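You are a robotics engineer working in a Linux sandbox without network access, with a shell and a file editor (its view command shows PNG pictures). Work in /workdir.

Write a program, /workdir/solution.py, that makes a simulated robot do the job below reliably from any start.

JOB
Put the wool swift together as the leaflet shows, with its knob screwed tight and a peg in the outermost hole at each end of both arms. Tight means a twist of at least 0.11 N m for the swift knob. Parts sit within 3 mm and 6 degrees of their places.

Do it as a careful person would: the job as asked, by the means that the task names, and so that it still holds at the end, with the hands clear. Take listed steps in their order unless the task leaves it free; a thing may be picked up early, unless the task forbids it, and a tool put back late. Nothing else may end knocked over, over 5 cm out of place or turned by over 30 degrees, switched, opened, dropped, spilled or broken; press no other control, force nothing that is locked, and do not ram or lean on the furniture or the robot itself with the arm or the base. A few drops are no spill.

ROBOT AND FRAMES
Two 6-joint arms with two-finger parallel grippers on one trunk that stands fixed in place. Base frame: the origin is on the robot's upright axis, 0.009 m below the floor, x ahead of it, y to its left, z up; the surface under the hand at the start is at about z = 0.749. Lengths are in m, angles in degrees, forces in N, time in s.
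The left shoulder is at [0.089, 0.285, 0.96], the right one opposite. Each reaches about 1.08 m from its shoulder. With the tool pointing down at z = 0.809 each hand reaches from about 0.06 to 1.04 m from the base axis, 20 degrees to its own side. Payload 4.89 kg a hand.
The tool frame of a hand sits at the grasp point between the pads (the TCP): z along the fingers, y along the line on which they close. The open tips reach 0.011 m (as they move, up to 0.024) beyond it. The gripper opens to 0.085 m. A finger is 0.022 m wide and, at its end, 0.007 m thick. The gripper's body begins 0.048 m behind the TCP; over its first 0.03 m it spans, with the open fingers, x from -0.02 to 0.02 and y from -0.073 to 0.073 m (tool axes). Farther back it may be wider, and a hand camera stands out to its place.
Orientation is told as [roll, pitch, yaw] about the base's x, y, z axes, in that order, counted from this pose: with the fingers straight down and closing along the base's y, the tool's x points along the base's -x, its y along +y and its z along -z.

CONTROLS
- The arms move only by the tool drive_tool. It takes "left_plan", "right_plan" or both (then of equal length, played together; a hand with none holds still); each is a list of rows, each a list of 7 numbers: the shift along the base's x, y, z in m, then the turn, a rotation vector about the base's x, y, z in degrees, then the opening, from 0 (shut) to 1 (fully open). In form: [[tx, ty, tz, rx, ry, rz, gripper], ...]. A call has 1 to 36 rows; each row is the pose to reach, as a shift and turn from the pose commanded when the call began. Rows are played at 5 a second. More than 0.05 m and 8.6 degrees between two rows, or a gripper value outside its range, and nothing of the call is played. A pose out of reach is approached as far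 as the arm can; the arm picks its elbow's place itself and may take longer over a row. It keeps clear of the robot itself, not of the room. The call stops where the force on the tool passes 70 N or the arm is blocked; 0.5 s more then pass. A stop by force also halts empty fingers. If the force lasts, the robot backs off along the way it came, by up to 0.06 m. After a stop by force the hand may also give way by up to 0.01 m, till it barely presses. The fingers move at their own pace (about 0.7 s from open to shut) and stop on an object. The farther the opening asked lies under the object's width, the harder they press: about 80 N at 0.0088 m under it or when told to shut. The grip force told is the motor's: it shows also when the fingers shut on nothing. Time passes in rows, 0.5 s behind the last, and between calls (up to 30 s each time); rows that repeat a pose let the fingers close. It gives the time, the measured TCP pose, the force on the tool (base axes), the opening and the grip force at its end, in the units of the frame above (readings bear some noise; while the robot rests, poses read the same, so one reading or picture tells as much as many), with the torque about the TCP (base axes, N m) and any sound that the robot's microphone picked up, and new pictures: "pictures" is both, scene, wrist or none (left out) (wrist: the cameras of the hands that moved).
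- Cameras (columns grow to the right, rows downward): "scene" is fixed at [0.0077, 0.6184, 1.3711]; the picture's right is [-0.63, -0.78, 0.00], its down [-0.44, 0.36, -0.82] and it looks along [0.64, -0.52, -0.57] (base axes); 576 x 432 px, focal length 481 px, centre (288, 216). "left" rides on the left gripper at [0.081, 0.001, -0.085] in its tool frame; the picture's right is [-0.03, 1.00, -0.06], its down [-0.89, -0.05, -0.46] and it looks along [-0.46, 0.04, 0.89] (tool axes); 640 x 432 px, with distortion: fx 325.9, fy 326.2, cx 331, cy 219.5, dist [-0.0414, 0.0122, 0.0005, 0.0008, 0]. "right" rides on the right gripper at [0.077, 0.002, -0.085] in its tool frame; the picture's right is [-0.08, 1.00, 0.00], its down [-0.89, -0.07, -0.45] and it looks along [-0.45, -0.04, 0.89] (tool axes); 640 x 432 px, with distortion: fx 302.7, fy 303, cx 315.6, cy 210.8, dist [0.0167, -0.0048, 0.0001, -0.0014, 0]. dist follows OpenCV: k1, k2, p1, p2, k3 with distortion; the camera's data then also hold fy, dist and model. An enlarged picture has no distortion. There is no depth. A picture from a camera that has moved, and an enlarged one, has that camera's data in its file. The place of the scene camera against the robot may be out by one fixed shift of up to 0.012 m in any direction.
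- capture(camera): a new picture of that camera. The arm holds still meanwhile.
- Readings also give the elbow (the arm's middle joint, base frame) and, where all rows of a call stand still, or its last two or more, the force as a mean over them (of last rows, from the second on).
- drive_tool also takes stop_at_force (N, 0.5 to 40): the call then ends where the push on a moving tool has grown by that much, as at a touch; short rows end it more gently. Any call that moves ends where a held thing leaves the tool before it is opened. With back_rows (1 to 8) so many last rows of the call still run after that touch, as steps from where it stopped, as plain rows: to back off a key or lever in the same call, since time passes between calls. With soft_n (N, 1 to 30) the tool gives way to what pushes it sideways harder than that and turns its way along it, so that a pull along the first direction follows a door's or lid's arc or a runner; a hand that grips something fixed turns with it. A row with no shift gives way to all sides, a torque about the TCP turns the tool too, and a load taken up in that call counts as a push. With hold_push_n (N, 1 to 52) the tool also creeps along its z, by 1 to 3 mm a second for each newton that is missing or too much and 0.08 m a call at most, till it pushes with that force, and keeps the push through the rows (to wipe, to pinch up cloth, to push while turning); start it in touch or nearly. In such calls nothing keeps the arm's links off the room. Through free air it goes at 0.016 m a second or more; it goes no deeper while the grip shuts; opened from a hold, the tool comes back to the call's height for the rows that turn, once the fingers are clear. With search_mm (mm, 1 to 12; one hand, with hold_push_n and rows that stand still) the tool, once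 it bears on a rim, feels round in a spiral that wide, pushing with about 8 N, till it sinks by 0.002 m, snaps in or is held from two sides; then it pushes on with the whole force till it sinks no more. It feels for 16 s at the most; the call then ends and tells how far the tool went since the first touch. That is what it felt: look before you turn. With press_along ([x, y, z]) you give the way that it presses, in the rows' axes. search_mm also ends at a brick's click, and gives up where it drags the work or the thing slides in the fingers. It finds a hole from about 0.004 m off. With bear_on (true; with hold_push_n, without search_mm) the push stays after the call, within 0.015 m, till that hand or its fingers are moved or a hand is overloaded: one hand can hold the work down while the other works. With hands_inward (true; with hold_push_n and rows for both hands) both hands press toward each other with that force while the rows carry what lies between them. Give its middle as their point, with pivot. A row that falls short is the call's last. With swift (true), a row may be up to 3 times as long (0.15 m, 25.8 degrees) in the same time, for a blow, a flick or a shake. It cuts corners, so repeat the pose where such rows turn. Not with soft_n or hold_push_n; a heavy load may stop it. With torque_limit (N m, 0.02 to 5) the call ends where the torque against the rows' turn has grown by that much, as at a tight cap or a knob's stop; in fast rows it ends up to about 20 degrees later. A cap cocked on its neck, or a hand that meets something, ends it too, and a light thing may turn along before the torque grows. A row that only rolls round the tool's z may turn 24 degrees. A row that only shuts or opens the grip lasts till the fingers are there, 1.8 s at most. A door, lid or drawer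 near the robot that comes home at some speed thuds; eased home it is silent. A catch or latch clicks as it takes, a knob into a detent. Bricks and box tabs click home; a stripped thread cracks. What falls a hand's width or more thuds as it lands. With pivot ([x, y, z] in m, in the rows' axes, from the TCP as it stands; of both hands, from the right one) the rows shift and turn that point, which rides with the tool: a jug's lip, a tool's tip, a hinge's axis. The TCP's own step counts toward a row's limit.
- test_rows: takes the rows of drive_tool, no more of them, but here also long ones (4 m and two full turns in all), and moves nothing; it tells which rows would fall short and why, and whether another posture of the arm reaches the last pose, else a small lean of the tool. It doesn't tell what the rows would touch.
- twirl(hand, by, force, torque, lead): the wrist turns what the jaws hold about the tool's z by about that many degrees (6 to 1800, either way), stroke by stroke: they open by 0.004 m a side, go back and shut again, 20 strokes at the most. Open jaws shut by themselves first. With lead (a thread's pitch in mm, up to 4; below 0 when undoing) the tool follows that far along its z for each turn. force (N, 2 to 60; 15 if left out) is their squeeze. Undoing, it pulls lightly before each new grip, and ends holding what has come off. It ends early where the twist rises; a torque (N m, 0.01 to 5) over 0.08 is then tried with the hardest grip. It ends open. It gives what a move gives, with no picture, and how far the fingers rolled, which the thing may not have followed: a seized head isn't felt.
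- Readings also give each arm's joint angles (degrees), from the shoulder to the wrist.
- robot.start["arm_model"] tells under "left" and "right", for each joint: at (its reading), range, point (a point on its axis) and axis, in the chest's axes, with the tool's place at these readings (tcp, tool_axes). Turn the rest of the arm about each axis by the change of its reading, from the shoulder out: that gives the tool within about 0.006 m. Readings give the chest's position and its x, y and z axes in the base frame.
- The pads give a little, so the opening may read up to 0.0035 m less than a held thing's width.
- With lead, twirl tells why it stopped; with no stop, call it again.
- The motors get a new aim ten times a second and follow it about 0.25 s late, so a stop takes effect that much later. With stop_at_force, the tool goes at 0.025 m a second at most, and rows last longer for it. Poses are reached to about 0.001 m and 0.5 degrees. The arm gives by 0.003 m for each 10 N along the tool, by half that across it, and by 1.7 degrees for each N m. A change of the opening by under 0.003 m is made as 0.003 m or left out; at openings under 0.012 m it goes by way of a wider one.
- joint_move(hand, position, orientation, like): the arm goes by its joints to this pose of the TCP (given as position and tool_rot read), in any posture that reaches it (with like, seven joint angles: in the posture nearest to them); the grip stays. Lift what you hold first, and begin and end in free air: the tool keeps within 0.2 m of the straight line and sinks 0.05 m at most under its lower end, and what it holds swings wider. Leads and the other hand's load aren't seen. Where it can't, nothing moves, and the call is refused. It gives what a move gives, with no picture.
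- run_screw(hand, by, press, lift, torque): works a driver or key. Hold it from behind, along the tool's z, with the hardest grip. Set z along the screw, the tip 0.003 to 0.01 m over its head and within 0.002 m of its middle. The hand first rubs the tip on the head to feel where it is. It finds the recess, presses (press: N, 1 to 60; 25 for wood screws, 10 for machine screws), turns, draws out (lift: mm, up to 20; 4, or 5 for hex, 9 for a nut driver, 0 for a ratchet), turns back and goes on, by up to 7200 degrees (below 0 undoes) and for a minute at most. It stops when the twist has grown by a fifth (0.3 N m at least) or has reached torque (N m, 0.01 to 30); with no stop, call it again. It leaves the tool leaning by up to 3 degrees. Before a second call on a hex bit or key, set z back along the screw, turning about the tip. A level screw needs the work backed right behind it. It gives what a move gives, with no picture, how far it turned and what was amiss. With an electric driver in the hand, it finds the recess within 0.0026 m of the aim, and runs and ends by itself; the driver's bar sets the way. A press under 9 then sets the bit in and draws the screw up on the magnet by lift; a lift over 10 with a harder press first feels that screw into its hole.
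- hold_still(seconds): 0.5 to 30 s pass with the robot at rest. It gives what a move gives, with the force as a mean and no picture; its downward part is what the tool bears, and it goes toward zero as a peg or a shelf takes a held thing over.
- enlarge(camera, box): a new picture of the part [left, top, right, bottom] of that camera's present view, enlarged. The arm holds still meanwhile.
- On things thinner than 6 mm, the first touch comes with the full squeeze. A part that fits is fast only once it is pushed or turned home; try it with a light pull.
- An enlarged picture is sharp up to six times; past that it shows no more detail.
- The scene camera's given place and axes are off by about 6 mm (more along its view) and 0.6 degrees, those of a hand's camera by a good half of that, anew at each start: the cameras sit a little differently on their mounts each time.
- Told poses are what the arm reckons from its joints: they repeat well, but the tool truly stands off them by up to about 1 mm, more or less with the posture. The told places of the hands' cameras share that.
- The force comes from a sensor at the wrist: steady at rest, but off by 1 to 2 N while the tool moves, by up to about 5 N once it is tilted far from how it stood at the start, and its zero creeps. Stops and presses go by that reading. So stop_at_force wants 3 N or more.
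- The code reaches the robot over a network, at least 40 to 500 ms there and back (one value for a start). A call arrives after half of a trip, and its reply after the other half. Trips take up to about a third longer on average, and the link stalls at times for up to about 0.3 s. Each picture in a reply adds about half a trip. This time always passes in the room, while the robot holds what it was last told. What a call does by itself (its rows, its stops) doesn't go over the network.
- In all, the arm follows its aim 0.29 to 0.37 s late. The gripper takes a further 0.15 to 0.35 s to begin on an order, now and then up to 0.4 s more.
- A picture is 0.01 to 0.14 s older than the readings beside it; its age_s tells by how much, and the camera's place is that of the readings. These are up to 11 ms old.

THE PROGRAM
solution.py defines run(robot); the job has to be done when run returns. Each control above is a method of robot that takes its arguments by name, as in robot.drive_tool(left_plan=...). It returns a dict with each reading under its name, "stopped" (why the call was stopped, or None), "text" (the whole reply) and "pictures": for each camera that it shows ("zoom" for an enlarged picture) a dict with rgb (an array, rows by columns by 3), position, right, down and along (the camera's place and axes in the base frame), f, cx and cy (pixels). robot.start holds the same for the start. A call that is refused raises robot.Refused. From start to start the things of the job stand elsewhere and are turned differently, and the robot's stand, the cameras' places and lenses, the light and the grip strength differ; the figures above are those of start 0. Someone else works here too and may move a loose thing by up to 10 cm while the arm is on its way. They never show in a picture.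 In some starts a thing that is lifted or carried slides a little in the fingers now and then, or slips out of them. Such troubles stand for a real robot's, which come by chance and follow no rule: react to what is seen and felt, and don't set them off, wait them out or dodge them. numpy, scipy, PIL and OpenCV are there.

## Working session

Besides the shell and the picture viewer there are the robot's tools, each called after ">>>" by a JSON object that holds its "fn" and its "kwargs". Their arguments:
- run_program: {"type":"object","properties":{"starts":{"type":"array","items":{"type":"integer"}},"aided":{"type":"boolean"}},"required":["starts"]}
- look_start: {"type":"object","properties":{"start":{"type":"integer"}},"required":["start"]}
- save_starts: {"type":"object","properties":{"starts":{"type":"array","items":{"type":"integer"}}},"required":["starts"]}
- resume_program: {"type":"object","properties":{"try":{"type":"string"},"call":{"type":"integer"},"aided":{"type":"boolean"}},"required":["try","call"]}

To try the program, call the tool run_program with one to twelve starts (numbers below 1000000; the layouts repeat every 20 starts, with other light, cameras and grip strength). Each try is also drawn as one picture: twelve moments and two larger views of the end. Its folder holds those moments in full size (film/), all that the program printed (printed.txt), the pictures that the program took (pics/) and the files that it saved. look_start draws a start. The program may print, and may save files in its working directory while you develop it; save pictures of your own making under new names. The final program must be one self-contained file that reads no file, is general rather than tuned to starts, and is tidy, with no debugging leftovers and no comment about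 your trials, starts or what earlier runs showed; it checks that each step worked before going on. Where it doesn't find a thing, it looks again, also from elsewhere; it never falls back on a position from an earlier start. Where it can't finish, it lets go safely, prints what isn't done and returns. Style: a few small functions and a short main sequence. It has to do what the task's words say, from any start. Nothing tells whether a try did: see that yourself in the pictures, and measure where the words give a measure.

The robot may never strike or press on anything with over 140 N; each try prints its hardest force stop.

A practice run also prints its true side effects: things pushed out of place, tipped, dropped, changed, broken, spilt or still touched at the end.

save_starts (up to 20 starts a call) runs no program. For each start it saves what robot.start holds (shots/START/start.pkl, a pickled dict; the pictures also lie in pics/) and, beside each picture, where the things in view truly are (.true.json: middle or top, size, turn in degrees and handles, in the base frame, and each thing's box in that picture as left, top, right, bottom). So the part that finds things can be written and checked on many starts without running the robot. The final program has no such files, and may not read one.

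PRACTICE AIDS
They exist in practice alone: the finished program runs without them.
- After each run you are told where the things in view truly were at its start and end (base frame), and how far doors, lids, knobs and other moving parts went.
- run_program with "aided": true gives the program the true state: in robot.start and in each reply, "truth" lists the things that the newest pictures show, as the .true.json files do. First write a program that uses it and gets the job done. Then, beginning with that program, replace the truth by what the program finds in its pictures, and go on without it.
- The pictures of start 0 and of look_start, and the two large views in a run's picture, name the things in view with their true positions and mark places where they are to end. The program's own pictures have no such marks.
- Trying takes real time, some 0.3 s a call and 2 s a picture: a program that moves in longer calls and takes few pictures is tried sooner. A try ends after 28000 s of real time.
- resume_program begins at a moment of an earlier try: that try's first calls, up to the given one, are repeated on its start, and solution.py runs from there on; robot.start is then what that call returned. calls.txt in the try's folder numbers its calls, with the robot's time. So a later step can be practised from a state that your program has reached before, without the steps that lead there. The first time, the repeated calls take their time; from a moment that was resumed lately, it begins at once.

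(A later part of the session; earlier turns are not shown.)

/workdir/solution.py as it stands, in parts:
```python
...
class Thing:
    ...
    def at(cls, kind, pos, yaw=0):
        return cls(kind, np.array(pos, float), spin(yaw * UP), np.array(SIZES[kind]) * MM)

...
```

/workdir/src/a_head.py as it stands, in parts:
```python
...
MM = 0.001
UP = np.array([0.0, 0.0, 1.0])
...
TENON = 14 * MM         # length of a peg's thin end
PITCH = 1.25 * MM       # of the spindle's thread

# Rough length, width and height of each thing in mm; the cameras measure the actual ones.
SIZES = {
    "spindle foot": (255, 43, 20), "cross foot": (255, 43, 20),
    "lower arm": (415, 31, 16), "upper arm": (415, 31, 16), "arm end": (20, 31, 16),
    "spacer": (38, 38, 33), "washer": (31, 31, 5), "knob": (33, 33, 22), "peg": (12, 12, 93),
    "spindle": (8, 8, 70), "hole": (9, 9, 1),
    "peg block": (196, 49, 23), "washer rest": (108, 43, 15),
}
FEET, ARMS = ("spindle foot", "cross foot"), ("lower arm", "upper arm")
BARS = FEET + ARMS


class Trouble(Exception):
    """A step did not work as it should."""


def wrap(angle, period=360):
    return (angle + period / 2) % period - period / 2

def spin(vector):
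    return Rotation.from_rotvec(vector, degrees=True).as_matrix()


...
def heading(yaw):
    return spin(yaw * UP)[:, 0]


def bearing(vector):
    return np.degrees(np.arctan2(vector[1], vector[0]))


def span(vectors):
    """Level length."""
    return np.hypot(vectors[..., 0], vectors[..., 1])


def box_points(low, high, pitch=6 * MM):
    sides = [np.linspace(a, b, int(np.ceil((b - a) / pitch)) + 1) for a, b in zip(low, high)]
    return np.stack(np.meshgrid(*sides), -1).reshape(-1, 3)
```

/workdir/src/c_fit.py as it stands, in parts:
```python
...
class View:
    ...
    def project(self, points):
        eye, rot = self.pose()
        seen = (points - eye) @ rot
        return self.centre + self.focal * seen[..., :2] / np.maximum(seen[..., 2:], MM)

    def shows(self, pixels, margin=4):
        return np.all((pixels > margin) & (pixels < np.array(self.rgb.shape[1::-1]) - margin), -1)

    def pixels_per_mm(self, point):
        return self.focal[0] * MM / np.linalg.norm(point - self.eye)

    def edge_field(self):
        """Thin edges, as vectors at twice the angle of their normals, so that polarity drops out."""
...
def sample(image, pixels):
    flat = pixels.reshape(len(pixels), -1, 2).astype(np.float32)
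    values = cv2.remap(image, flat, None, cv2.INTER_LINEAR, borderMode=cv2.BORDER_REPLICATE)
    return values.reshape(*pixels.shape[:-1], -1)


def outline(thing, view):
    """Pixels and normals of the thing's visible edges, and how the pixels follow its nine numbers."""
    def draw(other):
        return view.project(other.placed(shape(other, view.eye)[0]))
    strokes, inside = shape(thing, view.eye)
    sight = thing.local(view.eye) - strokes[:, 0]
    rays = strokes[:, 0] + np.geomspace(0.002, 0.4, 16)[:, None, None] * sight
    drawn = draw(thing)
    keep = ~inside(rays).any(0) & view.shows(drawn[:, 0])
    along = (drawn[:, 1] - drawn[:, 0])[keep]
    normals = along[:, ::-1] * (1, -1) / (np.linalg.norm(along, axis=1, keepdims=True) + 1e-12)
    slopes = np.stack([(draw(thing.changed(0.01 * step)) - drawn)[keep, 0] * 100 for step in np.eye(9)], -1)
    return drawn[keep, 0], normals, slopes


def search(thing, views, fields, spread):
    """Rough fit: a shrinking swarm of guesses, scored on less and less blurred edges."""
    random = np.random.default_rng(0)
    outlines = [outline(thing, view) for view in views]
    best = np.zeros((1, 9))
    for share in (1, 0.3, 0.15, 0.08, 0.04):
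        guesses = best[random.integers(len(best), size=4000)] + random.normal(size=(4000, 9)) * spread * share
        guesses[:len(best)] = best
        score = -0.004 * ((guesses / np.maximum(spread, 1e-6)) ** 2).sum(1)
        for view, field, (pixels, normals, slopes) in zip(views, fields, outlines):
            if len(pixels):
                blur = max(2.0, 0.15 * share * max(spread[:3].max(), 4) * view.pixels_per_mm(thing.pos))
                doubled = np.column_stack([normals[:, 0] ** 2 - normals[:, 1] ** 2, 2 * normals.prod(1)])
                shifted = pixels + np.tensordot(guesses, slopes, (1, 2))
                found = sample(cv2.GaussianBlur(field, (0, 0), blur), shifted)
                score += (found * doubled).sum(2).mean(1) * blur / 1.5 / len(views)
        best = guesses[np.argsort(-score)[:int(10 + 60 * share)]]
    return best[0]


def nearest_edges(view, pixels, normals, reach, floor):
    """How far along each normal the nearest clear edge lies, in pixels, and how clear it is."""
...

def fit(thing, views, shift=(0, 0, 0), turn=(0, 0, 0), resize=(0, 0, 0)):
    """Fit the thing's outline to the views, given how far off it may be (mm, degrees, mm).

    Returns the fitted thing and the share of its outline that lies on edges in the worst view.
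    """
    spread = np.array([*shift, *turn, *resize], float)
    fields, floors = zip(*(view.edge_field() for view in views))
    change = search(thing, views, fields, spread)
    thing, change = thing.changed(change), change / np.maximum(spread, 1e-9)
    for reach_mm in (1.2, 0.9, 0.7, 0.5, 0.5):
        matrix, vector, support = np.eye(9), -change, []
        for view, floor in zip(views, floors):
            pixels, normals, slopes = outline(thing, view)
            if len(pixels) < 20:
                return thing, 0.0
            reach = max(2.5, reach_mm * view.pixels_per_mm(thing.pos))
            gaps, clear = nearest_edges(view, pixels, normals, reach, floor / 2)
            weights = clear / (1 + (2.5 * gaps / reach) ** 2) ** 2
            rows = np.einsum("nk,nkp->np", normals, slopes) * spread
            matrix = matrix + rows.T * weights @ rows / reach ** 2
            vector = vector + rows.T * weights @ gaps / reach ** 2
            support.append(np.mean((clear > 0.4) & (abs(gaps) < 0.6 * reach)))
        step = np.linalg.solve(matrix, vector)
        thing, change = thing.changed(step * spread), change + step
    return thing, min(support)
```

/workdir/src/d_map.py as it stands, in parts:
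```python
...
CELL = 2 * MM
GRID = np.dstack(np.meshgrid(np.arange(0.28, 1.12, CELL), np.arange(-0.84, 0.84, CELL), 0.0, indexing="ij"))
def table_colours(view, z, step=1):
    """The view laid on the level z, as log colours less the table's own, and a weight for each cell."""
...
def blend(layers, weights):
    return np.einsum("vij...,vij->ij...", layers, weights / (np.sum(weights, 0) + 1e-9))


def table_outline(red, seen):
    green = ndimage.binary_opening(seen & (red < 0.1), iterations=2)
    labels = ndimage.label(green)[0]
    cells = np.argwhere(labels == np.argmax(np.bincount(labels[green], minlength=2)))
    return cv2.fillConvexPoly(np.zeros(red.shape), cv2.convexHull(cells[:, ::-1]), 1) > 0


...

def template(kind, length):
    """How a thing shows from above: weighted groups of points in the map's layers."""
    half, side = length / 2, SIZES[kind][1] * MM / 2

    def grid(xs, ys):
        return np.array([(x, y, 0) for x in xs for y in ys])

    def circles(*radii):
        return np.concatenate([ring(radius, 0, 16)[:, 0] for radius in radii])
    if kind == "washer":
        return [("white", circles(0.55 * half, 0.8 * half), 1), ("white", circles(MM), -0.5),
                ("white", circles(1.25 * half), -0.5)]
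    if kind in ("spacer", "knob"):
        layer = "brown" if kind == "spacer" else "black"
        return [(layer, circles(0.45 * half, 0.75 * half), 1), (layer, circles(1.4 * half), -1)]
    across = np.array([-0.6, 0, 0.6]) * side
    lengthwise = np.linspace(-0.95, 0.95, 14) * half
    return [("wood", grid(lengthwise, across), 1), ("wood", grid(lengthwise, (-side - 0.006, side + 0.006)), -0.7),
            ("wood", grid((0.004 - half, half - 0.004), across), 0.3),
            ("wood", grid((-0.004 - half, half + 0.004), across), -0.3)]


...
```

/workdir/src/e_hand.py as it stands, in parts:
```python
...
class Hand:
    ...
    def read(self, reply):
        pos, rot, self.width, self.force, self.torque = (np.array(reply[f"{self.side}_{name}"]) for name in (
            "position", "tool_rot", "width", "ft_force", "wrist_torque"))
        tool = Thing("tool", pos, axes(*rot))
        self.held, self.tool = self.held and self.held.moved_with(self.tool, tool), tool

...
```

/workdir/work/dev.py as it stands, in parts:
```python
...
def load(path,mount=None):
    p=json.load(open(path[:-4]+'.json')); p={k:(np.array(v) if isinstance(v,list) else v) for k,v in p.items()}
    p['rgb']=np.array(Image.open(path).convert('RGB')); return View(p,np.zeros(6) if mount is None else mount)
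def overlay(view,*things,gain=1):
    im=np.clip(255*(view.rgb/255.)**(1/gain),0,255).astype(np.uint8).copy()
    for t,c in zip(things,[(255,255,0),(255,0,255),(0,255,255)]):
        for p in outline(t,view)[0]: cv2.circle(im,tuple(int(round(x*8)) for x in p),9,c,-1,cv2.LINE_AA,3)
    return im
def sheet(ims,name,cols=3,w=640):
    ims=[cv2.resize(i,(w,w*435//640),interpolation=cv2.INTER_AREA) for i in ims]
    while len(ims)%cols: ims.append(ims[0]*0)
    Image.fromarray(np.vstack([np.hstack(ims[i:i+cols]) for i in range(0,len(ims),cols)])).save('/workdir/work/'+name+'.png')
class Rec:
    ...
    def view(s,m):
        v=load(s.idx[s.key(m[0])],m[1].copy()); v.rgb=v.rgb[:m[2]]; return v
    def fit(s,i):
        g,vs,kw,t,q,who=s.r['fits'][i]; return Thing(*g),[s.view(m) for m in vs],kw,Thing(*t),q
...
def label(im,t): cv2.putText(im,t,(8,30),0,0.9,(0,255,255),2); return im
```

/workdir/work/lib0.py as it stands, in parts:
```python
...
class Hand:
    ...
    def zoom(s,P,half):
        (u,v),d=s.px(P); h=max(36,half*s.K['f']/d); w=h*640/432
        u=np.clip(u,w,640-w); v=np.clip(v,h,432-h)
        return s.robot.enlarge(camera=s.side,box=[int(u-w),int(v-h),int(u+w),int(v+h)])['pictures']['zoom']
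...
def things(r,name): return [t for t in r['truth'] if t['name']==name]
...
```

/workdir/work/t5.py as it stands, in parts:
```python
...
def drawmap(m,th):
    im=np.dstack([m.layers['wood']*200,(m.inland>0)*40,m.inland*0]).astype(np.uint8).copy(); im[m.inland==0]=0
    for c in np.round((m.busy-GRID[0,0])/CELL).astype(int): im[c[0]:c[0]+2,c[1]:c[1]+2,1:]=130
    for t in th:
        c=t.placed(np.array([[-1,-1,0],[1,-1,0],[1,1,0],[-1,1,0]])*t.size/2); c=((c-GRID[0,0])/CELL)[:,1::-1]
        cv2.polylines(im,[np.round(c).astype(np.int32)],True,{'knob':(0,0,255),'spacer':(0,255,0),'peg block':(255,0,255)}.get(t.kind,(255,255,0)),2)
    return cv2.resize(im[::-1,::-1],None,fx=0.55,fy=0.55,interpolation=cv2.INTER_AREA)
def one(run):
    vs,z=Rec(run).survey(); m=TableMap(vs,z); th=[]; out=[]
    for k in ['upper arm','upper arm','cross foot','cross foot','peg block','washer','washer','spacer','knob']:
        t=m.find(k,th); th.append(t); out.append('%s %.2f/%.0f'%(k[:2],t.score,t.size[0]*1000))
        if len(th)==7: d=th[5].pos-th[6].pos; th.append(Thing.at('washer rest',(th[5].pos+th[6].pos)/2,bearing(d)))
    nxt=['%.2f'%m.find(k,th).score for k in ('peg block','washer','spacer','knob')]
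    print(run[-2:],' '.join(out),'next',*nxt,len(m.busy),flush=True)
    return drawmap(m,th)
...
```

View /workdir/work/o.png

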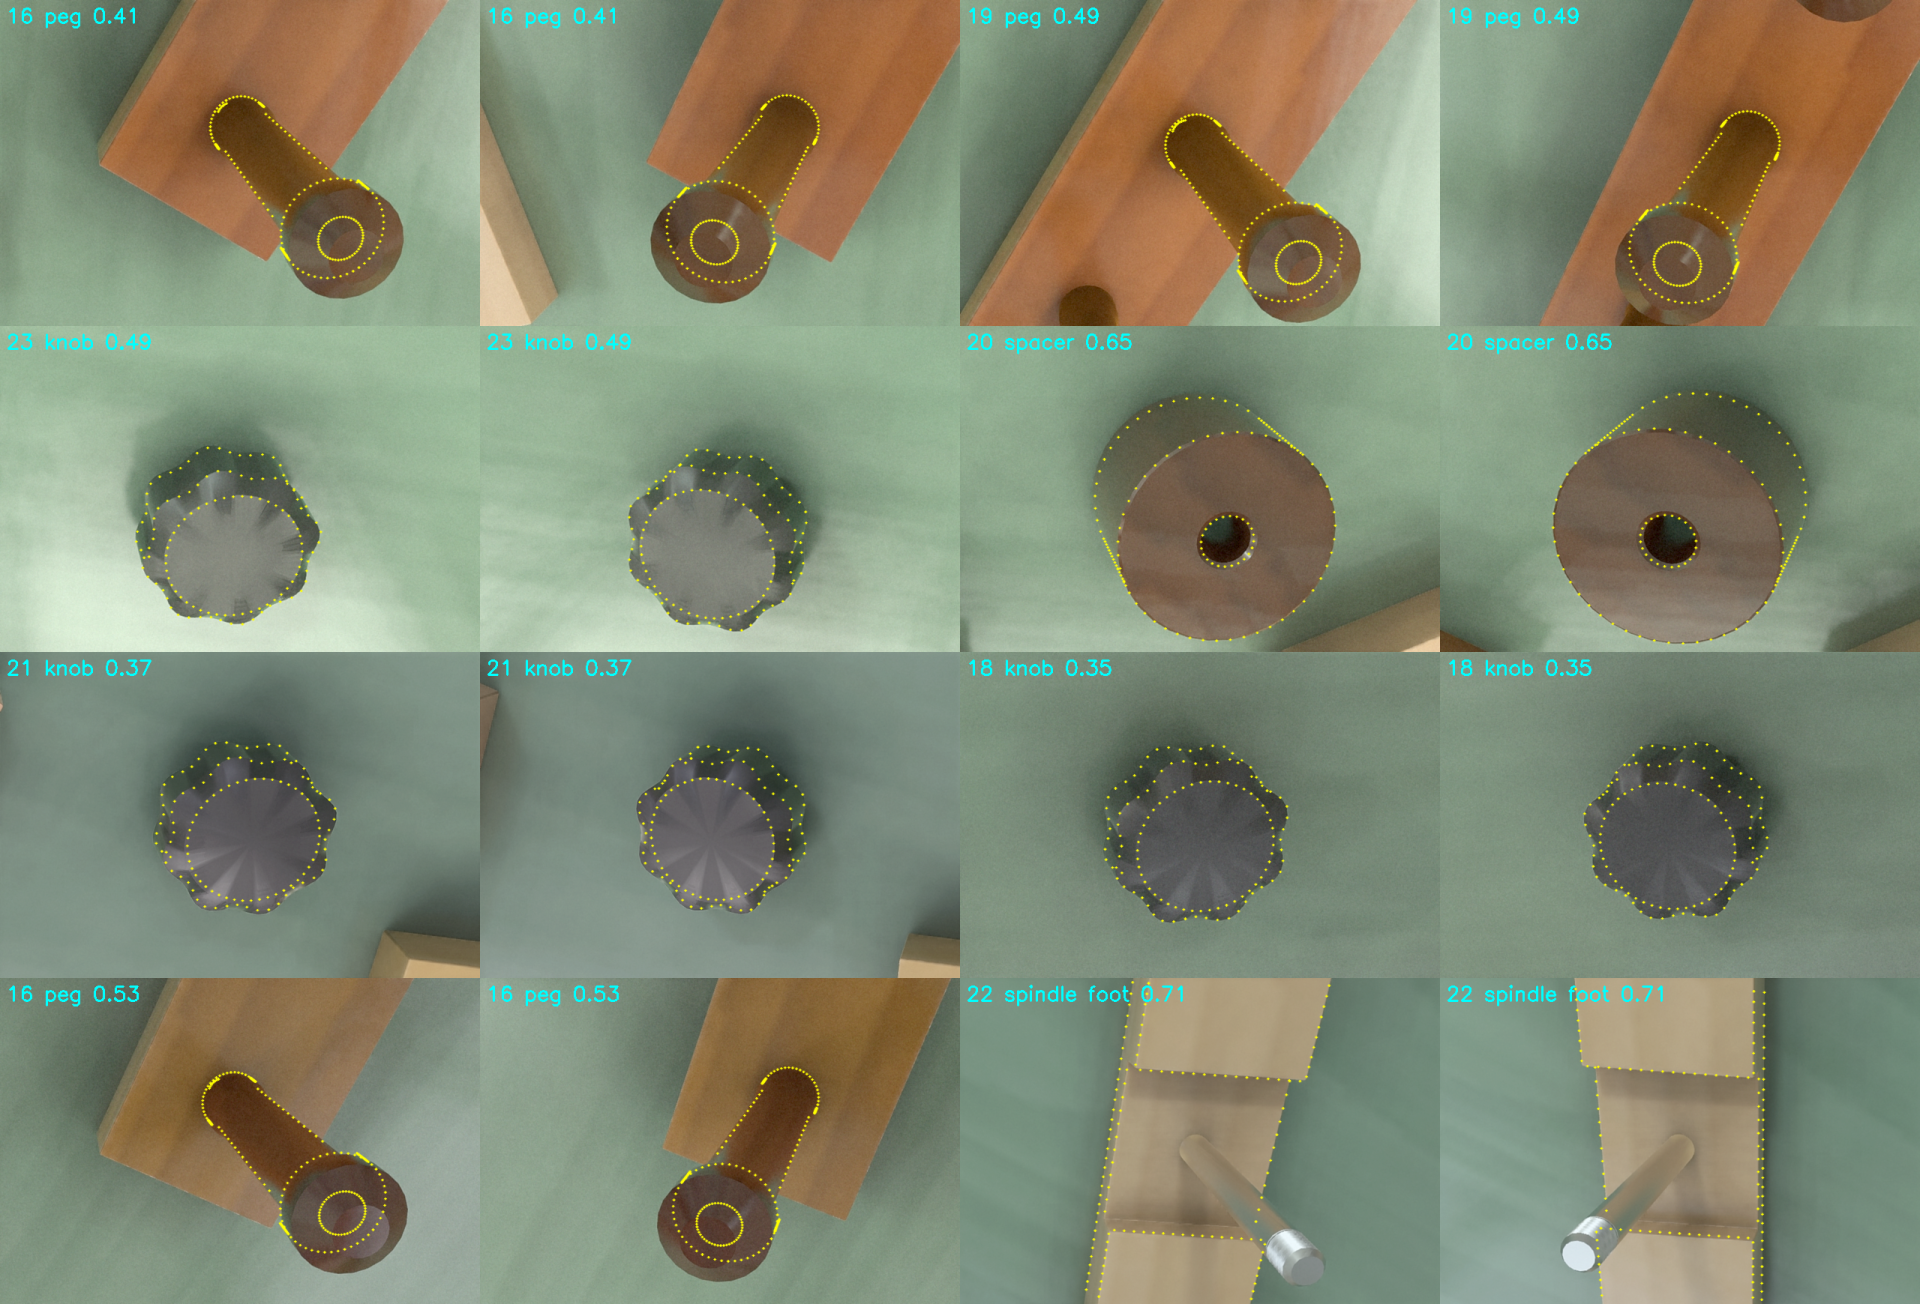

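```bash
cd /workdir && python3 - <<'E'
exec(open('/workdir/work/dev.py').read())
fs=sorted(glob.glob('runs/004_start0/pics/*zoom.png'))+sorted(glob.glob('runs/010_start0/pics/*zoom.png'))
print(len(fs))
sheet([label(overlay(load(f),gain=1.6),f[5:8]+f[-13:-9]) for f in fs],'o',5,380)
E
```

```text
16
```

View /workdir/work/o.png

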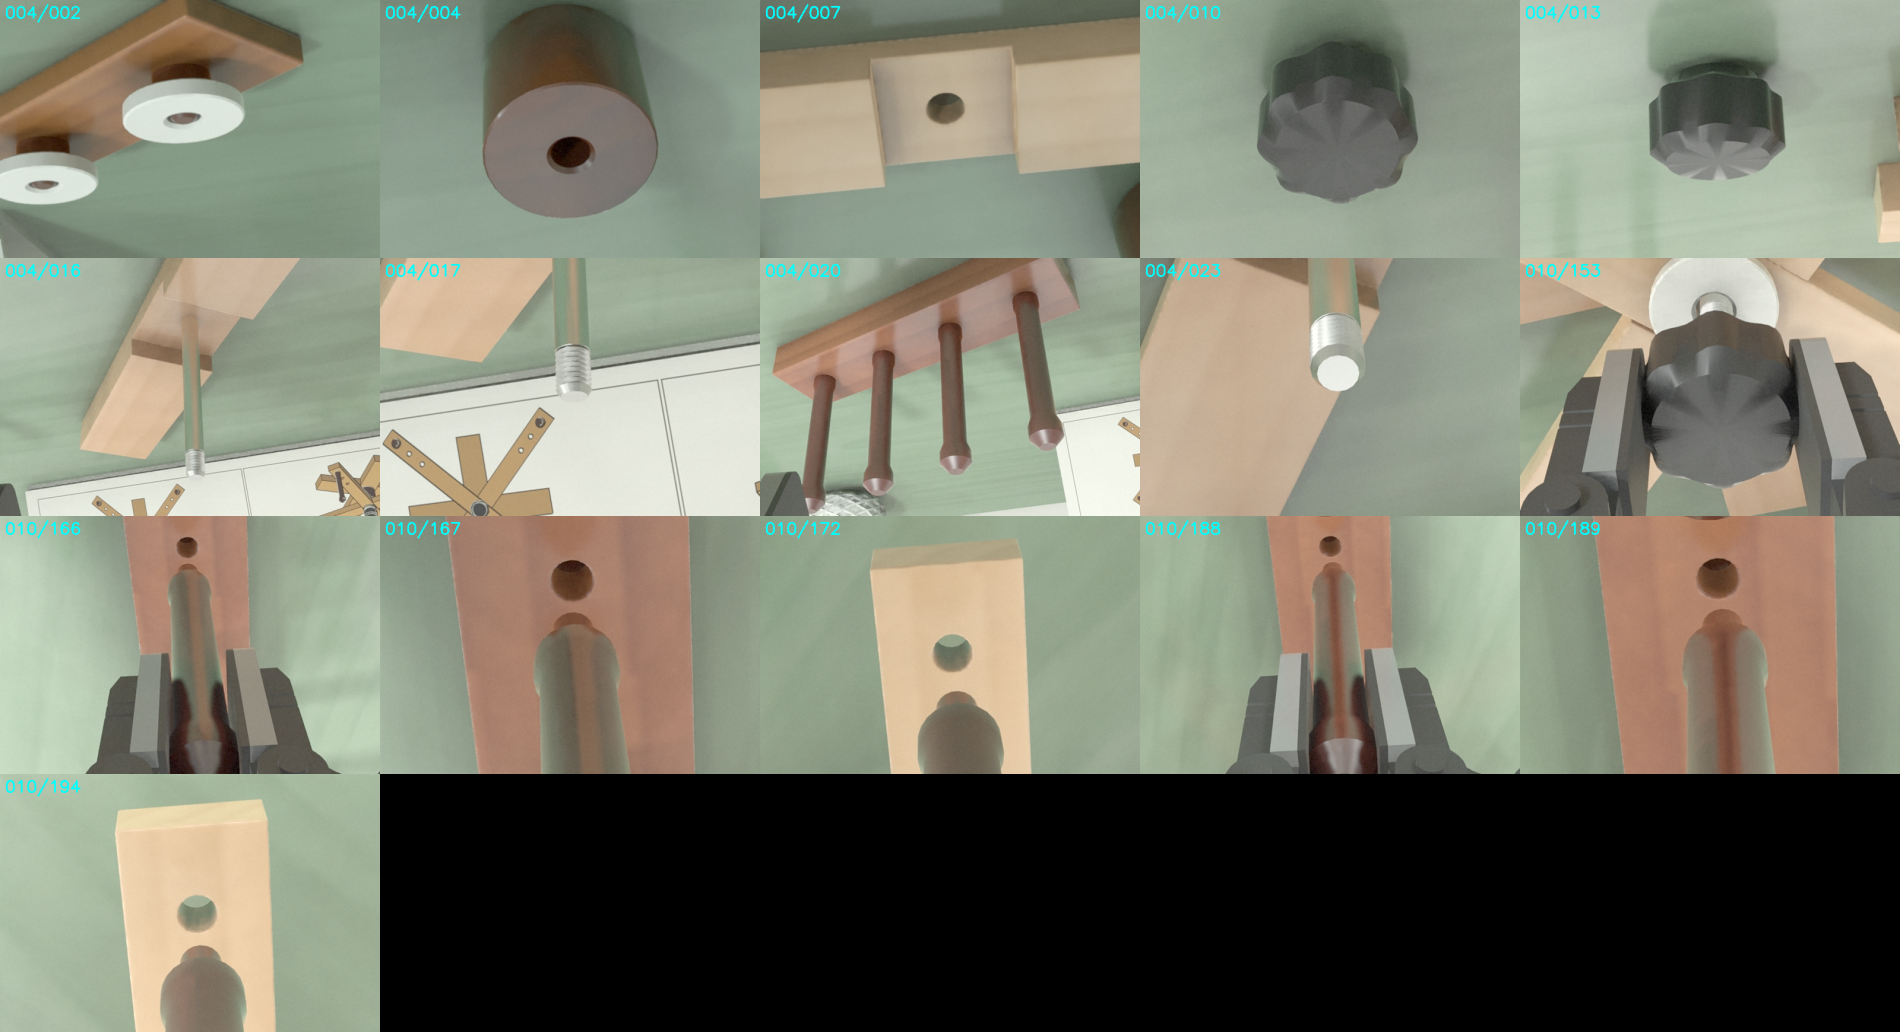

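```bash
cd /workdir && python3 - <<'E'
p='/workdir/src/a_head.py'; s=open(p).read()
a=s.index('BORE ='); b=s.index('FEET, ARMS')
s=s[:a]+'''PITCH = 1.25 * MM       # of the spindle's thread

# The kit's proportions in mm; the cameras measure its actual scale. Length, width and height:
SIZES = {
    "spindle foot": (260, 44, 20), "cross foot": (260, 44, 20),
    "lower arm": (420, 32, 16), "upper arm": (420, 32, 16), "arm end": (40, 32, 16),
    "spacer": (40, 40, 34), "washer": (32, 32, 5), "knob": (31, 31, 22), "peg": (16.5, 16.5, 95),
    "spindle": (8, 8, 72), "peg block": (200, 50, 23), "washer rest": (110, 44, 8),
}
BORE, TENON, PEG_CIRCLE, WASHER_POST = 4.4, 15, 190, 16
# Round things: their corners (radius, depth) from the top down, and the rims and walls that show.
PROFILES = {
    "spindle": ([(2.9, 0), (4, 1.2), (4, 10)], [0, 1], [1]),
    "spacer": ([(20, 0.7), (20, 33.3)], [0, 1], [0]),
    "washer": ([(16, 0.5), (16, 4.5)], [0, 1], []),
    "knob": ([(13.6, 0), (17.1, 3.3), (17.1, 16)], [0, 1, 2], []),
    "peg": ([(3.5, 0), (8.4, 5), (8.4, 11), (6.4, 16), (6.4, 85.5), (7.4, 88.5), (7.4, 95), (4, 95.01), (4, 109)],
            [0, 1, 6, 8], [1, 3, 5]),
}
'''+s[b:]
open(p,'w').write(s)
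E
cat > src/b_shapes.py <<'E'

# ---------------------------------------------------------------- shapes

@dataclass(eq=False)
class Thing:
    """A thing with the middle of its top face, its axes and its scale."""
    kind: str
    pos: np.ndarray
    rot: np.ndarray
    scale: float = 1.0

    @property
    def mm(self):
        return self.scale * MM

    @property
    def size(self):
        return np.array(SIZES[self.kind]) * self.mm

    @property
    def yaw(self):
        return bearing(self.rot[:, 0])

    @property
    def tilt(self):
        return np.degrees(np.arccos(np.clip(self.rot[2, 2], -1, 1)))

    @property
    def bottom(self):
        return self.pos[2] - self.size[2] - TENON * self.mm * (self.kind == "peg")

    def placed(self, points):
        return self.pos + points @ self.rot.T

    def local(self, points):
        return (points - self.pos) @ self.rot

    def turned(self, angle):
        return replace(self, rot=spin(angle * UP) @ self.rot)

    def raised(self, height):
        return replace(self, pos=self.pos + height * UP)

    def beside(self, kind, x=0, z=0):
        """Another thing of the kit, so many mm along and above this one."""
        return replace(self, kind=kind, pos=self.placed(np.array([x, 0, z]) * self.mm))

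    def moved_with(self, before, after):
        """The thing as it rides along with another one."""
        return replace(self, pos=after.placed(before.local(self.pos)), rot=after.rot @ before.rot.T @ self.rot)

    def changed(self, by):
        """The thing shifted (mm) and turned (degrees) in its own axes and scaled (%) by seven numbers."""
        return Thing(self.kind, self.placed(by[:3] * MM), self.rot @ spin(by[3:6]), self.scale + by[6] / 100)

    def bulk(self):
        """Points that fill the thing."""
        points = box_points(self.size * (-0.5, -0.5, -1), self.size * (0.5, 0.5, 0))
        return self.placed(points[span(points) < self.size[0] / 2 + 3 * MM])


def line(a, b, count):
    """An edge as short strokes, each a pair of points."""
    steps = (np.arange(count)[:, None, None] + np.array([[0.5], [0.51]])) / count
    return np.array(a) + steps * np.subtract(b, a)


def ring(radius, z, count=48, lobes=0.0):
    angle = (np.arange(count)[:, None] + np.array([0, 0.01])) * 2 * np.pi / count
    radius = radius * (1 - lobes * np.sin(4 * angle) ** 2)
    return np.stack([radius * np.cos(angle), radius * np.sin(angle), np.full_like(angle, z)], -1)


def round_shape(kind, eye):
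    """The edges of a round thing as seen from the eye, and a test for being inside it."""
    corners, rims, walls = PROFILES[kind]
    radii, depths = np.transpose(corners)
    lobes = LOBES * (kind == "knob")
    edges = [ring(radii[rim], -depths[rim], lobes=lobes) for rim in rims]
    if kind in ("spacer", "washer"):
        edges.append(ring(BORE + CHAMFER, 0, 24))
    for wall, side in product(walls, (-1, 1)):
        graze = np.degrees(np.arccos(min(1, radii[wall] / span(eye))))
        flank = radii[wall] * heading(bearing(eye) + side * graze)
        count = int(4 * np.sqrt(depths[wall + 1] - depths[wall]))
        edges.append(line(flank - depths[wall] * UP, flank - depths[wall + 1] * UP, count))
    return np.concatenate(edges), lambda p: span(p) < np.interp(-p[..., 2], depths, radii * (1 - lobes), 0, 0)


def bar_shape(kind, _eye):
    """The edges of the notched middle of a bar, and a test for being inside it."""
    _, width, height = SIZES[kind]
    half, end = width / 2, 90
    notched, plain = (0, -height) if kind in ("spindle foot", "lower arm") else (-height, 0)
    edges = [] if kind == "spindle foot" else [ring(BORE, max(plain, -height / 2), 40)]
    for y in (-half, half):
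        edges += [line((-end, y, plain), (end, y, plain), 48),
                  line((-end, y, notched), (-half, y, notched), 20),
                  line((half, y, notched), (end, y, notched), 20),
                  line((-half, y, -height / 2), (half, y, -height / 2), 12),
                  line((y, -half, notched), (y, half, notched), 16)]

    def inside(p):
        notch = (abs(p[..., 0]) < half) & (abs(p[..., 2] - notched) < height / 2)
        return (abs(p[..., 1]) < half) & (abs(p[..., 2] + height / 2) < height / 2) & ~notch
    return np.concatenate(edges), inside


def end_shape(kind, _eye):
    """The edges round an arm's outermost hole."""
    end, half, _ = np.divide(SIZES[kind], 2)
    edges = [ring(BORE, 0), line((end, -half, 0), (end, half, 0), 16)]
    edges += [line((-end, y, 0), (end, y, 0), 16) for y in (-half, half)]
    return np.concatenate(edges), lambda p: p[..., 2] < 0

LOBES, CHAMFER = 0.115, 0.8
E
python3 - <<'E'
p='/workdir/src/c_fit.py'; s=open(p).read()
a=s.index('def outline'); b=s.index('def search')
s=s[:a]+'''def outline(thing, view):
    """Pixels and normals of the thing's visible edges, and how the pixels follow its seven numbers."""
    shape = bar_shape if thing.kind in BARS else round_shape if thing.kind in PROFILES else end_shape
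    eye = thing.local(view.eye) / thing.mm
    strokes, inside = shape(thing.kind, eye)
    rays = strokes[:, 0] + np.geomspace(0.002, 0.5, 20)[:, None, None] * (eye - strokes[:, 0])
    drawn, *nudged = (view.project(other.placed(strokes * other.mm))
                      for other in (thing, *map(thing.changed, 0.01 * np.eye(7))))
    keep = ~inside(rays).any(0) & view.shows(drawn[:, 0])
    along = (drawn[:, 1] - drawn[:, 0])[keep]
    normals = along[:, ::-1] * (1, -1) / (np.linalg.norm(along, axis=1, keepdims=True) + 1e-12)
    return drawn[keep, 0], normals, np.stack(nudged - drawn, -1)[keep, 0] * 100


'''+s[b:]
s=s.replace('np.zeros((1, 9))','np.zeros((1, 7))').replace('size=(4000, 9)','size=(4000, 7)').replace('np.eye(9), -change','np.eye(7), -change')
s=s.replace('resize=(0, 0, 0)','scale=0').replace('[*shift, *turn, *resize]','[*shift, *turn, scale]').replace('(mm, degrees, mm)','(mm, degrees, %)')
open(p,'w').write(s)
E
cat > work/t7.py <<'E'
exec(open('/workdir/work/dev.py').read())
from multiprocessing import Pool
cv2.setNumThreads(1)
NOM={'knob':34.2,'peg':12.8}
def items(kinds):
    out=[]
    for run in sorted(glob.glob('/workdir/runs/01[56]_*')):
        R=Rec(run); r=R.r['fits']; z=R.r['surveys'][-1][1]
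        sc=max((f for f in r if f[0][0]=='cross foot'),key=lambda f:f[4])[3][3][1]/0.044
        for f in r:
            k=f[0][0]
            if k in kinds:
                p=f[3][1].copy(); p[2]=z+sc*MM*({'peg':118,'washer':21}.get(k,SIZES[k][2]))
                vs=[R.view(m) for m in f[1]]
                for v in vs: v.ef=v.edge_field(); v.edge_field=(lambda v=v:v.ef)
                out.append((Thing(k,p,f[3][2],sc),vs))
    return out
kind=sys.argv[1]; IT=items([kind])[:24]
IT=[(fit(t,vs,shift=(1.5,1.5,1),turn=(0,0,3*(kind=='knob')))[0],vs,t.pos[2]) for t,vs in IT]
search=lambda *a: np.zeros(7)
def score():
    tot=[];dz=[];qs=[]
    for t,vs,z in IT:
        t,q=fit(t,vs,shift=(1.5,1.5,1),turn=(0,0,3*(kind=='knob'))); dz.append(t.pos[2]-z); qs.append(q)
        for v in vs:
            px,n,_=outline(t,v); g,c=nearest_edges(v,px,n,4,v.ef[1]/2); tot.append(np.mean(c*np.exp(-(g/1.2)**2)))
    return np.mean(tot),np.mean(dz)*1000,np.std(dz)*1000,np.min(qs),np.mean(qs)
C=np.array(PROFILES[kind][0],float); PROFILES[kind]=(C,*PROFILES[kind][1:])
moves={'knob':[[(0,0)],[(1,0),(2,0)],[(1,1)],[(2,1)],'LOBES'],'spacer':[[(0,0)],[(0,0),(1,0)],[(0,1)],[(1,1)],'CHAMFER'],'washer':[[(0,0)],[(0,0),(1,0)],[(0,1)],[(1,1)],'CHAMFER'],
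 'peg':[[(0,0)],[(1,0),(2,0)],[(1,1)],[(2,1)],[(3,0),(4,0)],[(5,0),(6,0)],[(5,1)],[(6,1),(7,1)]]}[kind]
def ap(m,d):
    if isinstance(m,str): globals()[m]+=d*(0.05 if m=='LOBES' else 1)
    else:
        for i in m: C[i]+=d*(2 if i[1] else 1)
best=score(); print(np.array(best))
for d in (0.3,0.15,0.08):
    for m in moves:
        for sg in (1,-1):
            for _ in range(4):
                ap(m,sg*d); s=score()
                if s[0]>best[0]+3e-4: best=s
                else: ap(m,-sg*d); break
print(kind,np.array(best),C.round(2).tolist(),LOBES,CHAMFER)
E
export OMP_NUM_THREADS=1; (python3 work/t7.py knob; python3 work/t7.py spacer) > /tmp/a.txt 2>&1 & (python3 work/t7.py peg; python3 work/t7.py washer); wait; cat /tmp/a.txt
```

```text
[ 0.4775 -0.7035  1.1285  0.6714  0.7316]
peg [ 0.6611 -0.8232  1.213   0.8429  0.9156] [[3.95, 0.0], [8.48, 5.16], [8.48, 11.44], [6.47, 16.0], [6.47, 85.5], [7.4, 88.8], [7.4, 95.0], [4.0, 95.01], [4.0, 109.0]] 0.115 0.8
[ 0.6352 -0.0245  0.802   0.7097  0.7629]
washer [ 0.8118 -0.0363  0.8123  0.9247  0.9554] [[16.0, 0.5], [16.0, 4.66]] 0.115 1.1800000000000002
[0.3459 0.4466 0.8972 0.4426 0.5401]
knob [0.4101 0.597  0.9119 0.459  0.5693] [[13.45, 0.0], [16.95, 3.46], [16.95, 16.44]] 0.0925 0.8
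[0.4917 0.2826 1.0398 0.6029 0.7295]
spacer [0.6252 1.098  1.0143 0.6947 0.857 ] [[19.93, 1.46], [20.0, 34.36]] 0.115 0.8
```

```bash
cd /workdir && python3 - <<'E'
p='/workdir/src/a_head.py'; s=open(p).read()
a=s.index('    "spacer": ([(20'); b=s.index('FEET, ARMS')
s=s[:a]+'''    "spacer": ([(20, 0.9), (20, 33.5)], [0, 1], [0]),
    "washer": ([(16, 0.5), (16, 4.6)], [0, 1], []),
    "knob": ([(13.5, 0), (17, 3.2), (17, 16.2)], [0, 1, 2], []),
    "peg": ([(4, 0), (8.5, 5.1), (8.5, 11.4), (6.5, 16), (6.5, 85.5), (7.4, 88.8), (7.4, 95), (4, 95.01), (4, 109)],
            [0, 1, 6, 8], [1, 3, 5]),
}
'''+s[b:]
open(p,'w').write(s)
p='/workdir/src/b_shapes.py'; s=open(p).read()
s=s.replace('LOBES, CHAMFER = 0.115, 0.8\n','').replace('LOBES *','0.095 *').replace('BORE + CHAMFER','BORE + (1.15 if kind == "washer" else 0.85)')
open(p,'w').write(s)
E
cat > work/t8.py <<'E'
exec(open('/workdir/work/dev.py').read())
ims=[]
for run in sorted(glob.glob('/workdir/runs/01[56]_*'))[::2]:
    R=Rec(run); r=R.r['fits']; sc=max((f for f in r if f[0][0]=='cross foot'),key=lambda f:f[4])[3][3][1]/0.044
    arms=[f[3] for f in r if f[0][0] in ARMS and f[4]>0.7]
    for o in (0,8):
        vs=[R.view(f[1][0]) for f in r[o:o+8]]; mount=[m for m in R.r['surveys'][-1][0]][0 if o==0 else -1][1]
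        for v in vs: v.mount=mount
        p=r[o+7][3][1]; a=min(arms,key=lambda a:abs(((p-a[1])@a[2])[1]))
        g=Thing('arm end',p,spin(bearing(p-a[1])*UP),sc); out=[]
        for e in (37,38,39,40,41):
            SIZES['arm end']=(e,32,16); t,q=fit(g,vs[3:6],shift=(1,1,1),turn=(0,0,1),scale=1); out.append(q)
            if e==40: t0=t; px,n,_=outline(t,vs[4]); gp,c=nearest_edges(vs[4],px,n,12,1); d=np.median(gp[48:64])/vs[4].pixels_per_mm(p); hr=np.median(gp[:48])/vs[4].pixels_per_mm(p)
        print(run[-2:],'circle %.1f'%(span(p-a[1])/sc*1000),'scale %.3f %.3f'%(sc,t0.scale),np.round(out,2),'end gap %.2f ring gap %.2f'%(d,hr))
E
python3 work/t8.py
```

```text
21 circle 190.5 scale 1.068 1.064 [0.83 0.83 0.83 1.   0.83] end gap -0.10 ring gap 0.02
21 circle 191.5 scale 1.068 1.064 [0.83 0.83 0.83 1.   0.81] end gap -0.09 ring gap 0.03
23 circle 190.0 scale 0.998 0.993 [0.83 0.83 0.83 1.   0.83] end gap -0.15 ring gap 0.05
23 circle 191.1 scale 0.998 0.991 [0.83 0.83 0.83 1.   0.83] end gap -0.03 ring gap 0.01
25 circle 191.0 scale 0.928 0.927 [0.83 0.83 0.88 1.   0.92] end gap 0.01 ring gap 0.08
25 circle 189.6 scale 0.928 0.932 [0.83 0.83 0.88 1.   0.83] end gap 0.01 ring gap 0.08
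27 circle 190.6 scale 1.009 1.007 [0.79 0.79 0.83 0.96 0.83] end gap -0.22 ring gap 0.03
27 circle 190.0 scale 1.009 1.007 [0.81 0.81 0.83 0.98 0.81] end gap -0.05 ring gap 0.08
29 circle 190.8 scale 1.040 1.033 [0.83 0.83 0.83 1.   0.83] end gap -0.08 ring gap 0.05
29 circle 189.5 scale 1.040 1.033 [0.83 0.83 0.84 1.   0.83] end gap -0.11 ring gap 0.06
31 circle 189.9 scale 1.035 1.033 [0.81 0.82 0.82 0.99 0.82] end gap -0.05 ring gap 0.06
31 circle 190.7 scale 1.035 1.035 [0.82 0.82 0.83 1.   0.82] end gap -0.26 ring gap 0.07
33 circle 190.2 scale 0.975 0.970 [0.83 0.83 0.82 1.   0.83] end gap -0.15 ring gap 0.07
33 circle 190.7 scale 0.975 0.970 [0.83 0.83 0.83 1.   0.83] end gap -0.08 ring gap 0.03
35 circle 190.8 scale 1.034 1.032 [0.83 0.83 0.83 0.98 0.83] end gap -0.26 ring gap 0.06
35 circle 189.7 scale 1.034 1.033 [0.81 0.83 0.83 0.99 0.82] end gap -0.09 ring gap 0.13
37 circle 189.4 scale 1.054 1.047 [0.83 0.83 0.8  1.   0.81] end gap -0.03 ring gap 0.08
37 circle 189.9 scale 1.054 1.048 [0.83 0.83 0.83 1.   0.83] end gap -0.13 ring gap 0.04
39 circle 190.7 scale 0.951 0.950 [0.83 0.83 0.83 1.   0.83] end gap -0.12 ring gap 0.06
39 circle 190.9 scale 0.951 0.950 [0.83 0.83 0.85 1.   0.83] end gap -0.00 ring gap 0.08
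```

```bash
cd /workdir && python3 - <<'E'
p='/workdir/src/a_head.py'; s=open(p).read()
s=s.replace('= 4.4, 15, 190, 16','= 4.45, 15, 190, 16')
open(p,'w').write(s)
p='/workdir/src/d_map.py'; s=open(p).read()
a=s.index('def template')
s=s[:a]+'''def template(kind):
    """How a thing shows from above: weighted groups of points (mm) in the map's layers."""
    half, side, _ = np.divide(SIZES[kind], 2)

    def grid(xs, ys):
        return np.array([(x, y, 0) for x in xs for y in ys])

    def circles(*shares):
        return np.concatenate([ring(share * half, 0, 16)[:, 0] for share in shares])
    if kind == "washer":
        return [("white", circles(0.55, 0.8), 1), ("white", circles(0.06, 1.25), -1)]
    if kind in ("spacer", "knob"):
        layer = "brown" if kind == "spacer" else "black"
        return [(layer, circles(0.45, 0.75), 1), (layer, circles(1.45), -1)]
    along, across = np.linspace(-0.95, 0.95, 14) * half, np.array([-0.6, 0, 0.6]) * side
    body = [("wood", grid(along, across), 1), ("wood", grid(along, (-side - 6, side + 6)), -0.7),
            ("wood", grid((4 - half, half - 4), across), 0.3), ("wood", grid((-4 - half, half + 4), across), -0.3)]
    return body + [("white", grid(along, across), -0.3)] * (kind == "peg block")


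def on_map(layer, places, points, yaw):
    """The layer's values at points that are turned by the yaw and laid round each of the places."""
    cells = ((places - GRID[0, 0]) / CELL)[:, None, 1::-1] + (points @ spin(yaw * UP).T / CELL)[:, 1::-1]
    return sample(layer, cells)[..., 0]


def outside(things, places, margin):
    """Those of the places that lie neither under nor over one of the things."""
    for thing in things:
        offsets = abs((places - thing.pos) @ spin(thing.yaw * UP))
        places = places[np.any((offsets > thing.size / 2 + margin)[:, :2], axis=1)]
    return places


class TableMap:
    """A mosaic of the table top at the height z, in which things are found by colour and outline."""

    def __init__(self, views, z):
        colours, weights = map(np.array, zip(*(table_colours(view, z + 0.015) for view in views)))
        red, green, blue = np.moveaxis(blend(colours, weights), 2, 0)
        warmth = red - green
        table = table_outline(warmth, weights.any(0))
        layers = {"white": blue - np.maximum(warmth, 0.3), "wood": np.clip((warmth - 0.13) / 0.15 + 9 * ~table, 0, 1),
                  "brown": warmth - green / 2, "black": np.minimum(warmth, 0.7 - warmth) - green}
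        self.z = z
        self.layers = {name: ndimage.gaussian_filter(layer, 0.7) for name, layer in layers.items()}
        self.inland = ndimage.distance_transform_edt(table) * CELL
        smooth = ndimage.gaussian_filter(colours, (0, 1, 1, 0))
        edges = np.linalg.norm(np.hypot(*np.gradient(smooth, axis=(1, 2))), axis=3) > 0.05
        agreed = blend(ndimage.maximum_filter(edges, (1, 9, 9)), (weights > 0) * 1.0) > 0.7
        self.busy = GRID[::2, ::2][((agreed | (warmth > 0.25)) & (self.inland > 0.02))[::2, ::2]]

    def find(self, kind, others, scales):
        """The best match for this kind of thing outside the others, standing on the table."""
        groups, (length, width, height) = template(kind), SIZES[kind]
        places = outside(others, self.busy, 0.008)[:32000]

        def match(yaw, scale):
            scores = sum(weight * on_map(self.layers[layer], places, points * scale * MM, yaw).mean(1)
                         for layer, points, weight in groups)
            return scores.max(), np.argmax(scores), yaw, scale
        trials = product(range(0, 180, 4 if length > width else 180), scales[:1])
        for reach, turn in ((0.15 * length * MM, 1.0), (0.004, 0.3), (0, 0)):
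            self.score, index, yaw, scale = max(match(*trial) for trial in trials)
            thing = Thing(kind, places[index], spin(yaw * UP), scale)
            places = thing.placed(box_points((-reach, -0.004, 0), (reach, 0.004, 0), CELL))
            trials = product(yaw + turn * np.arange(-3, 4), scales)
        return thing.raised(self.z + height * thing.mm)

'''
open(p,'w').write(s)
p='/workdir/work/t5.py'; s=open(p).read()
s=s.replace("t=m.find(k,th); th.append(t); out.append('%s %.2f/%.0f'%(k[:2],t.score,t.size[0]*1000))","t=m.find(k,th,[th[0].scale] if th else np.arange(.88,1.14,.015)); th.append(t); out.append('%s %.2f'%(k[:2],m.score))")
s=s.replace("Thing.at('washer rest',(th[5].pos+th[6].pos)/2,bearing(d))","Thing('washer rest',(th[5].pos+th[6].pos)/2,spin(bearing(d)*UP),t.scale)")
s=s.replace("'%.2f'%m.find(k,th).score","'%.2f'%(m.find(k,th,[t.scale]) and m.score)")
s=s.replace("(m.busy-GRID[0,0])","(outside(th,m.busy,0.02)-GRID[0,0])")
open(p,'w').write(s)
E
time OMP_NUM_THREADS=1 python3 work/t5.py
```

```text
t0 up 1.26 up 1.25 cr 1.28 cr 1.27 pe 1.50 wa 1.23 wa 1.15 sp 0.72 kn 0.67 next 0.85 0.44 0.32 0.37 17124
21 up 1.28 up 1.26 cr 1.24 cr 1.22 pe 1.26 wa 1.29 wa 1.15 sp 0.72 kn 0.76 next 0.97 0.54 0.36 0.55 18652
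22 up 1.04 up 1.16 cr 1.28 cr 1.14 pe 1.48 wa 0.99 wa 0.83 sp 0.62 kn 0.64 next 0.91 0.50 0.35 0.45 17048
23 up 1.27 up 1.28 cr 1.22 cr 1.16 pe 1.39 wa 1.47 wa 1.44 sp 0.93 kn 0.75 next 0.91 0.59 0.39 0.54 17157
25 up 1.24 up 1.27 cr 1.26 cr 1.20 pe 1.36 wa 1.16 wa 1.13 sp 0.77 kn 0.63 next 1.10 0.43 0.42 0.45 15817
24 up 1.26 up 1.27 cr 1.23 cr 1.15 pe 1.53 wa 1.06 wa 1.16 sp 0.83 kn 0.59 next 0.77 0.50 0.29 0.46 17851
27 up 1.24 up 1.24 cr 1.24 cr 1.08 pe 1.30 wa 1.61 wa 1.46 sp 0.93 kn 0.93 next 0.86 0.51 0.66 0.49 14306
26 up 1.28 up 1.28 cr 1.28 cr 1.21 pe 1.27 wa 0.91 wa 0.82 sp 0.63 kn 0.71 next 0.99 0.47 0.33 0.60 15410
28 up 1.26 up 1.23 cr 1.21 cr 1.17 pe 1.41 wa 1.04 wa 1.04 sp 0.71 kn 0.95 next 0.95 0.38 0.29 0.45 16777
29 up 1.18 up 1.26 cr 1.19 cr 1.24 pe 1.30 wa 1.02 wa 1.05 sp 0.79 kn 0.68 next 0.83 0.51 0.41 0.54 18711
30 up 1.27 up 1.27 cr 1.19 cr 1.21 pe 1.47 wa 0.93 wa 0.88 sp 0.57 kn 0.63 next 0.87 0.49 0.32 0.46 16681
31 up 1.27 up 1.27 cr 1.28 cr 1.12 pe 1.73 wa 1.41 wa 1.35 sp 1.03 kn 0.95 next 0.92 0.56 0.32 0.52 18629
32 up 1.27 up 1.27 cr 1.27 cr 1.24 pe 1.41 wa 0.88 wa 0.96 sp 0.74 kn 0.59 next 0.73 0.41 0.38 0.56 16241
33 up 1.28 up 1.28 cr 1.24 cr 1.23 pe 1.32 wa 0.92 wa 0.83 sp 0.81 kn 0.70 next 0.90 0.41 0.51 0.49 15619
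34 up 1.27 up 1.28 cr 1.28 cr 1.24 pe 1.55 wa 1.12 wa 0.96 sp 0.77 kn 0.65 next 0.65 0.38 0.34 0.52 17784
35 up 1.27 up 1.27 cr 1.20 cr 1.06 pe 1.45 wa 0.98 wa 0.90 sp 0.77 kn 0.60 next 0.80 0.47 0.38 0.55 19185
36 up 1.28 up 1.27 cr 1.27 cr 1.20 pe 1.55 wa 1.21 wa 1.21 sp 0.92 kn 0.65 next 0.95 0.46 0.38 0.40 17017
37 up 1.27 up 1.26 cr 1.24 cr 1.16 pe 1.24 wa 1.69 wa 1.73 sp 0.91 kn 0.68 next 1.00 0.52 0.51 0.54 19110
38 up 1.26 up 1.27 cr 1.25 cr 1.20 pe 1.47 wa 1.25 wa 1.30 sp 0.76 kn 0.64 next 0.83 0.60 0.39 0.51 17529
39 up 1.27 up 1.25 cr 1.25 cr 1.14 pe 1.53 wa 1.36 wa 1.32 sp 0.75 kn 0.67 next 0.92 0.49 0.36 0.47 17696
real	1m8.512s
user	2m7.785s
sys	0m4.503s
```

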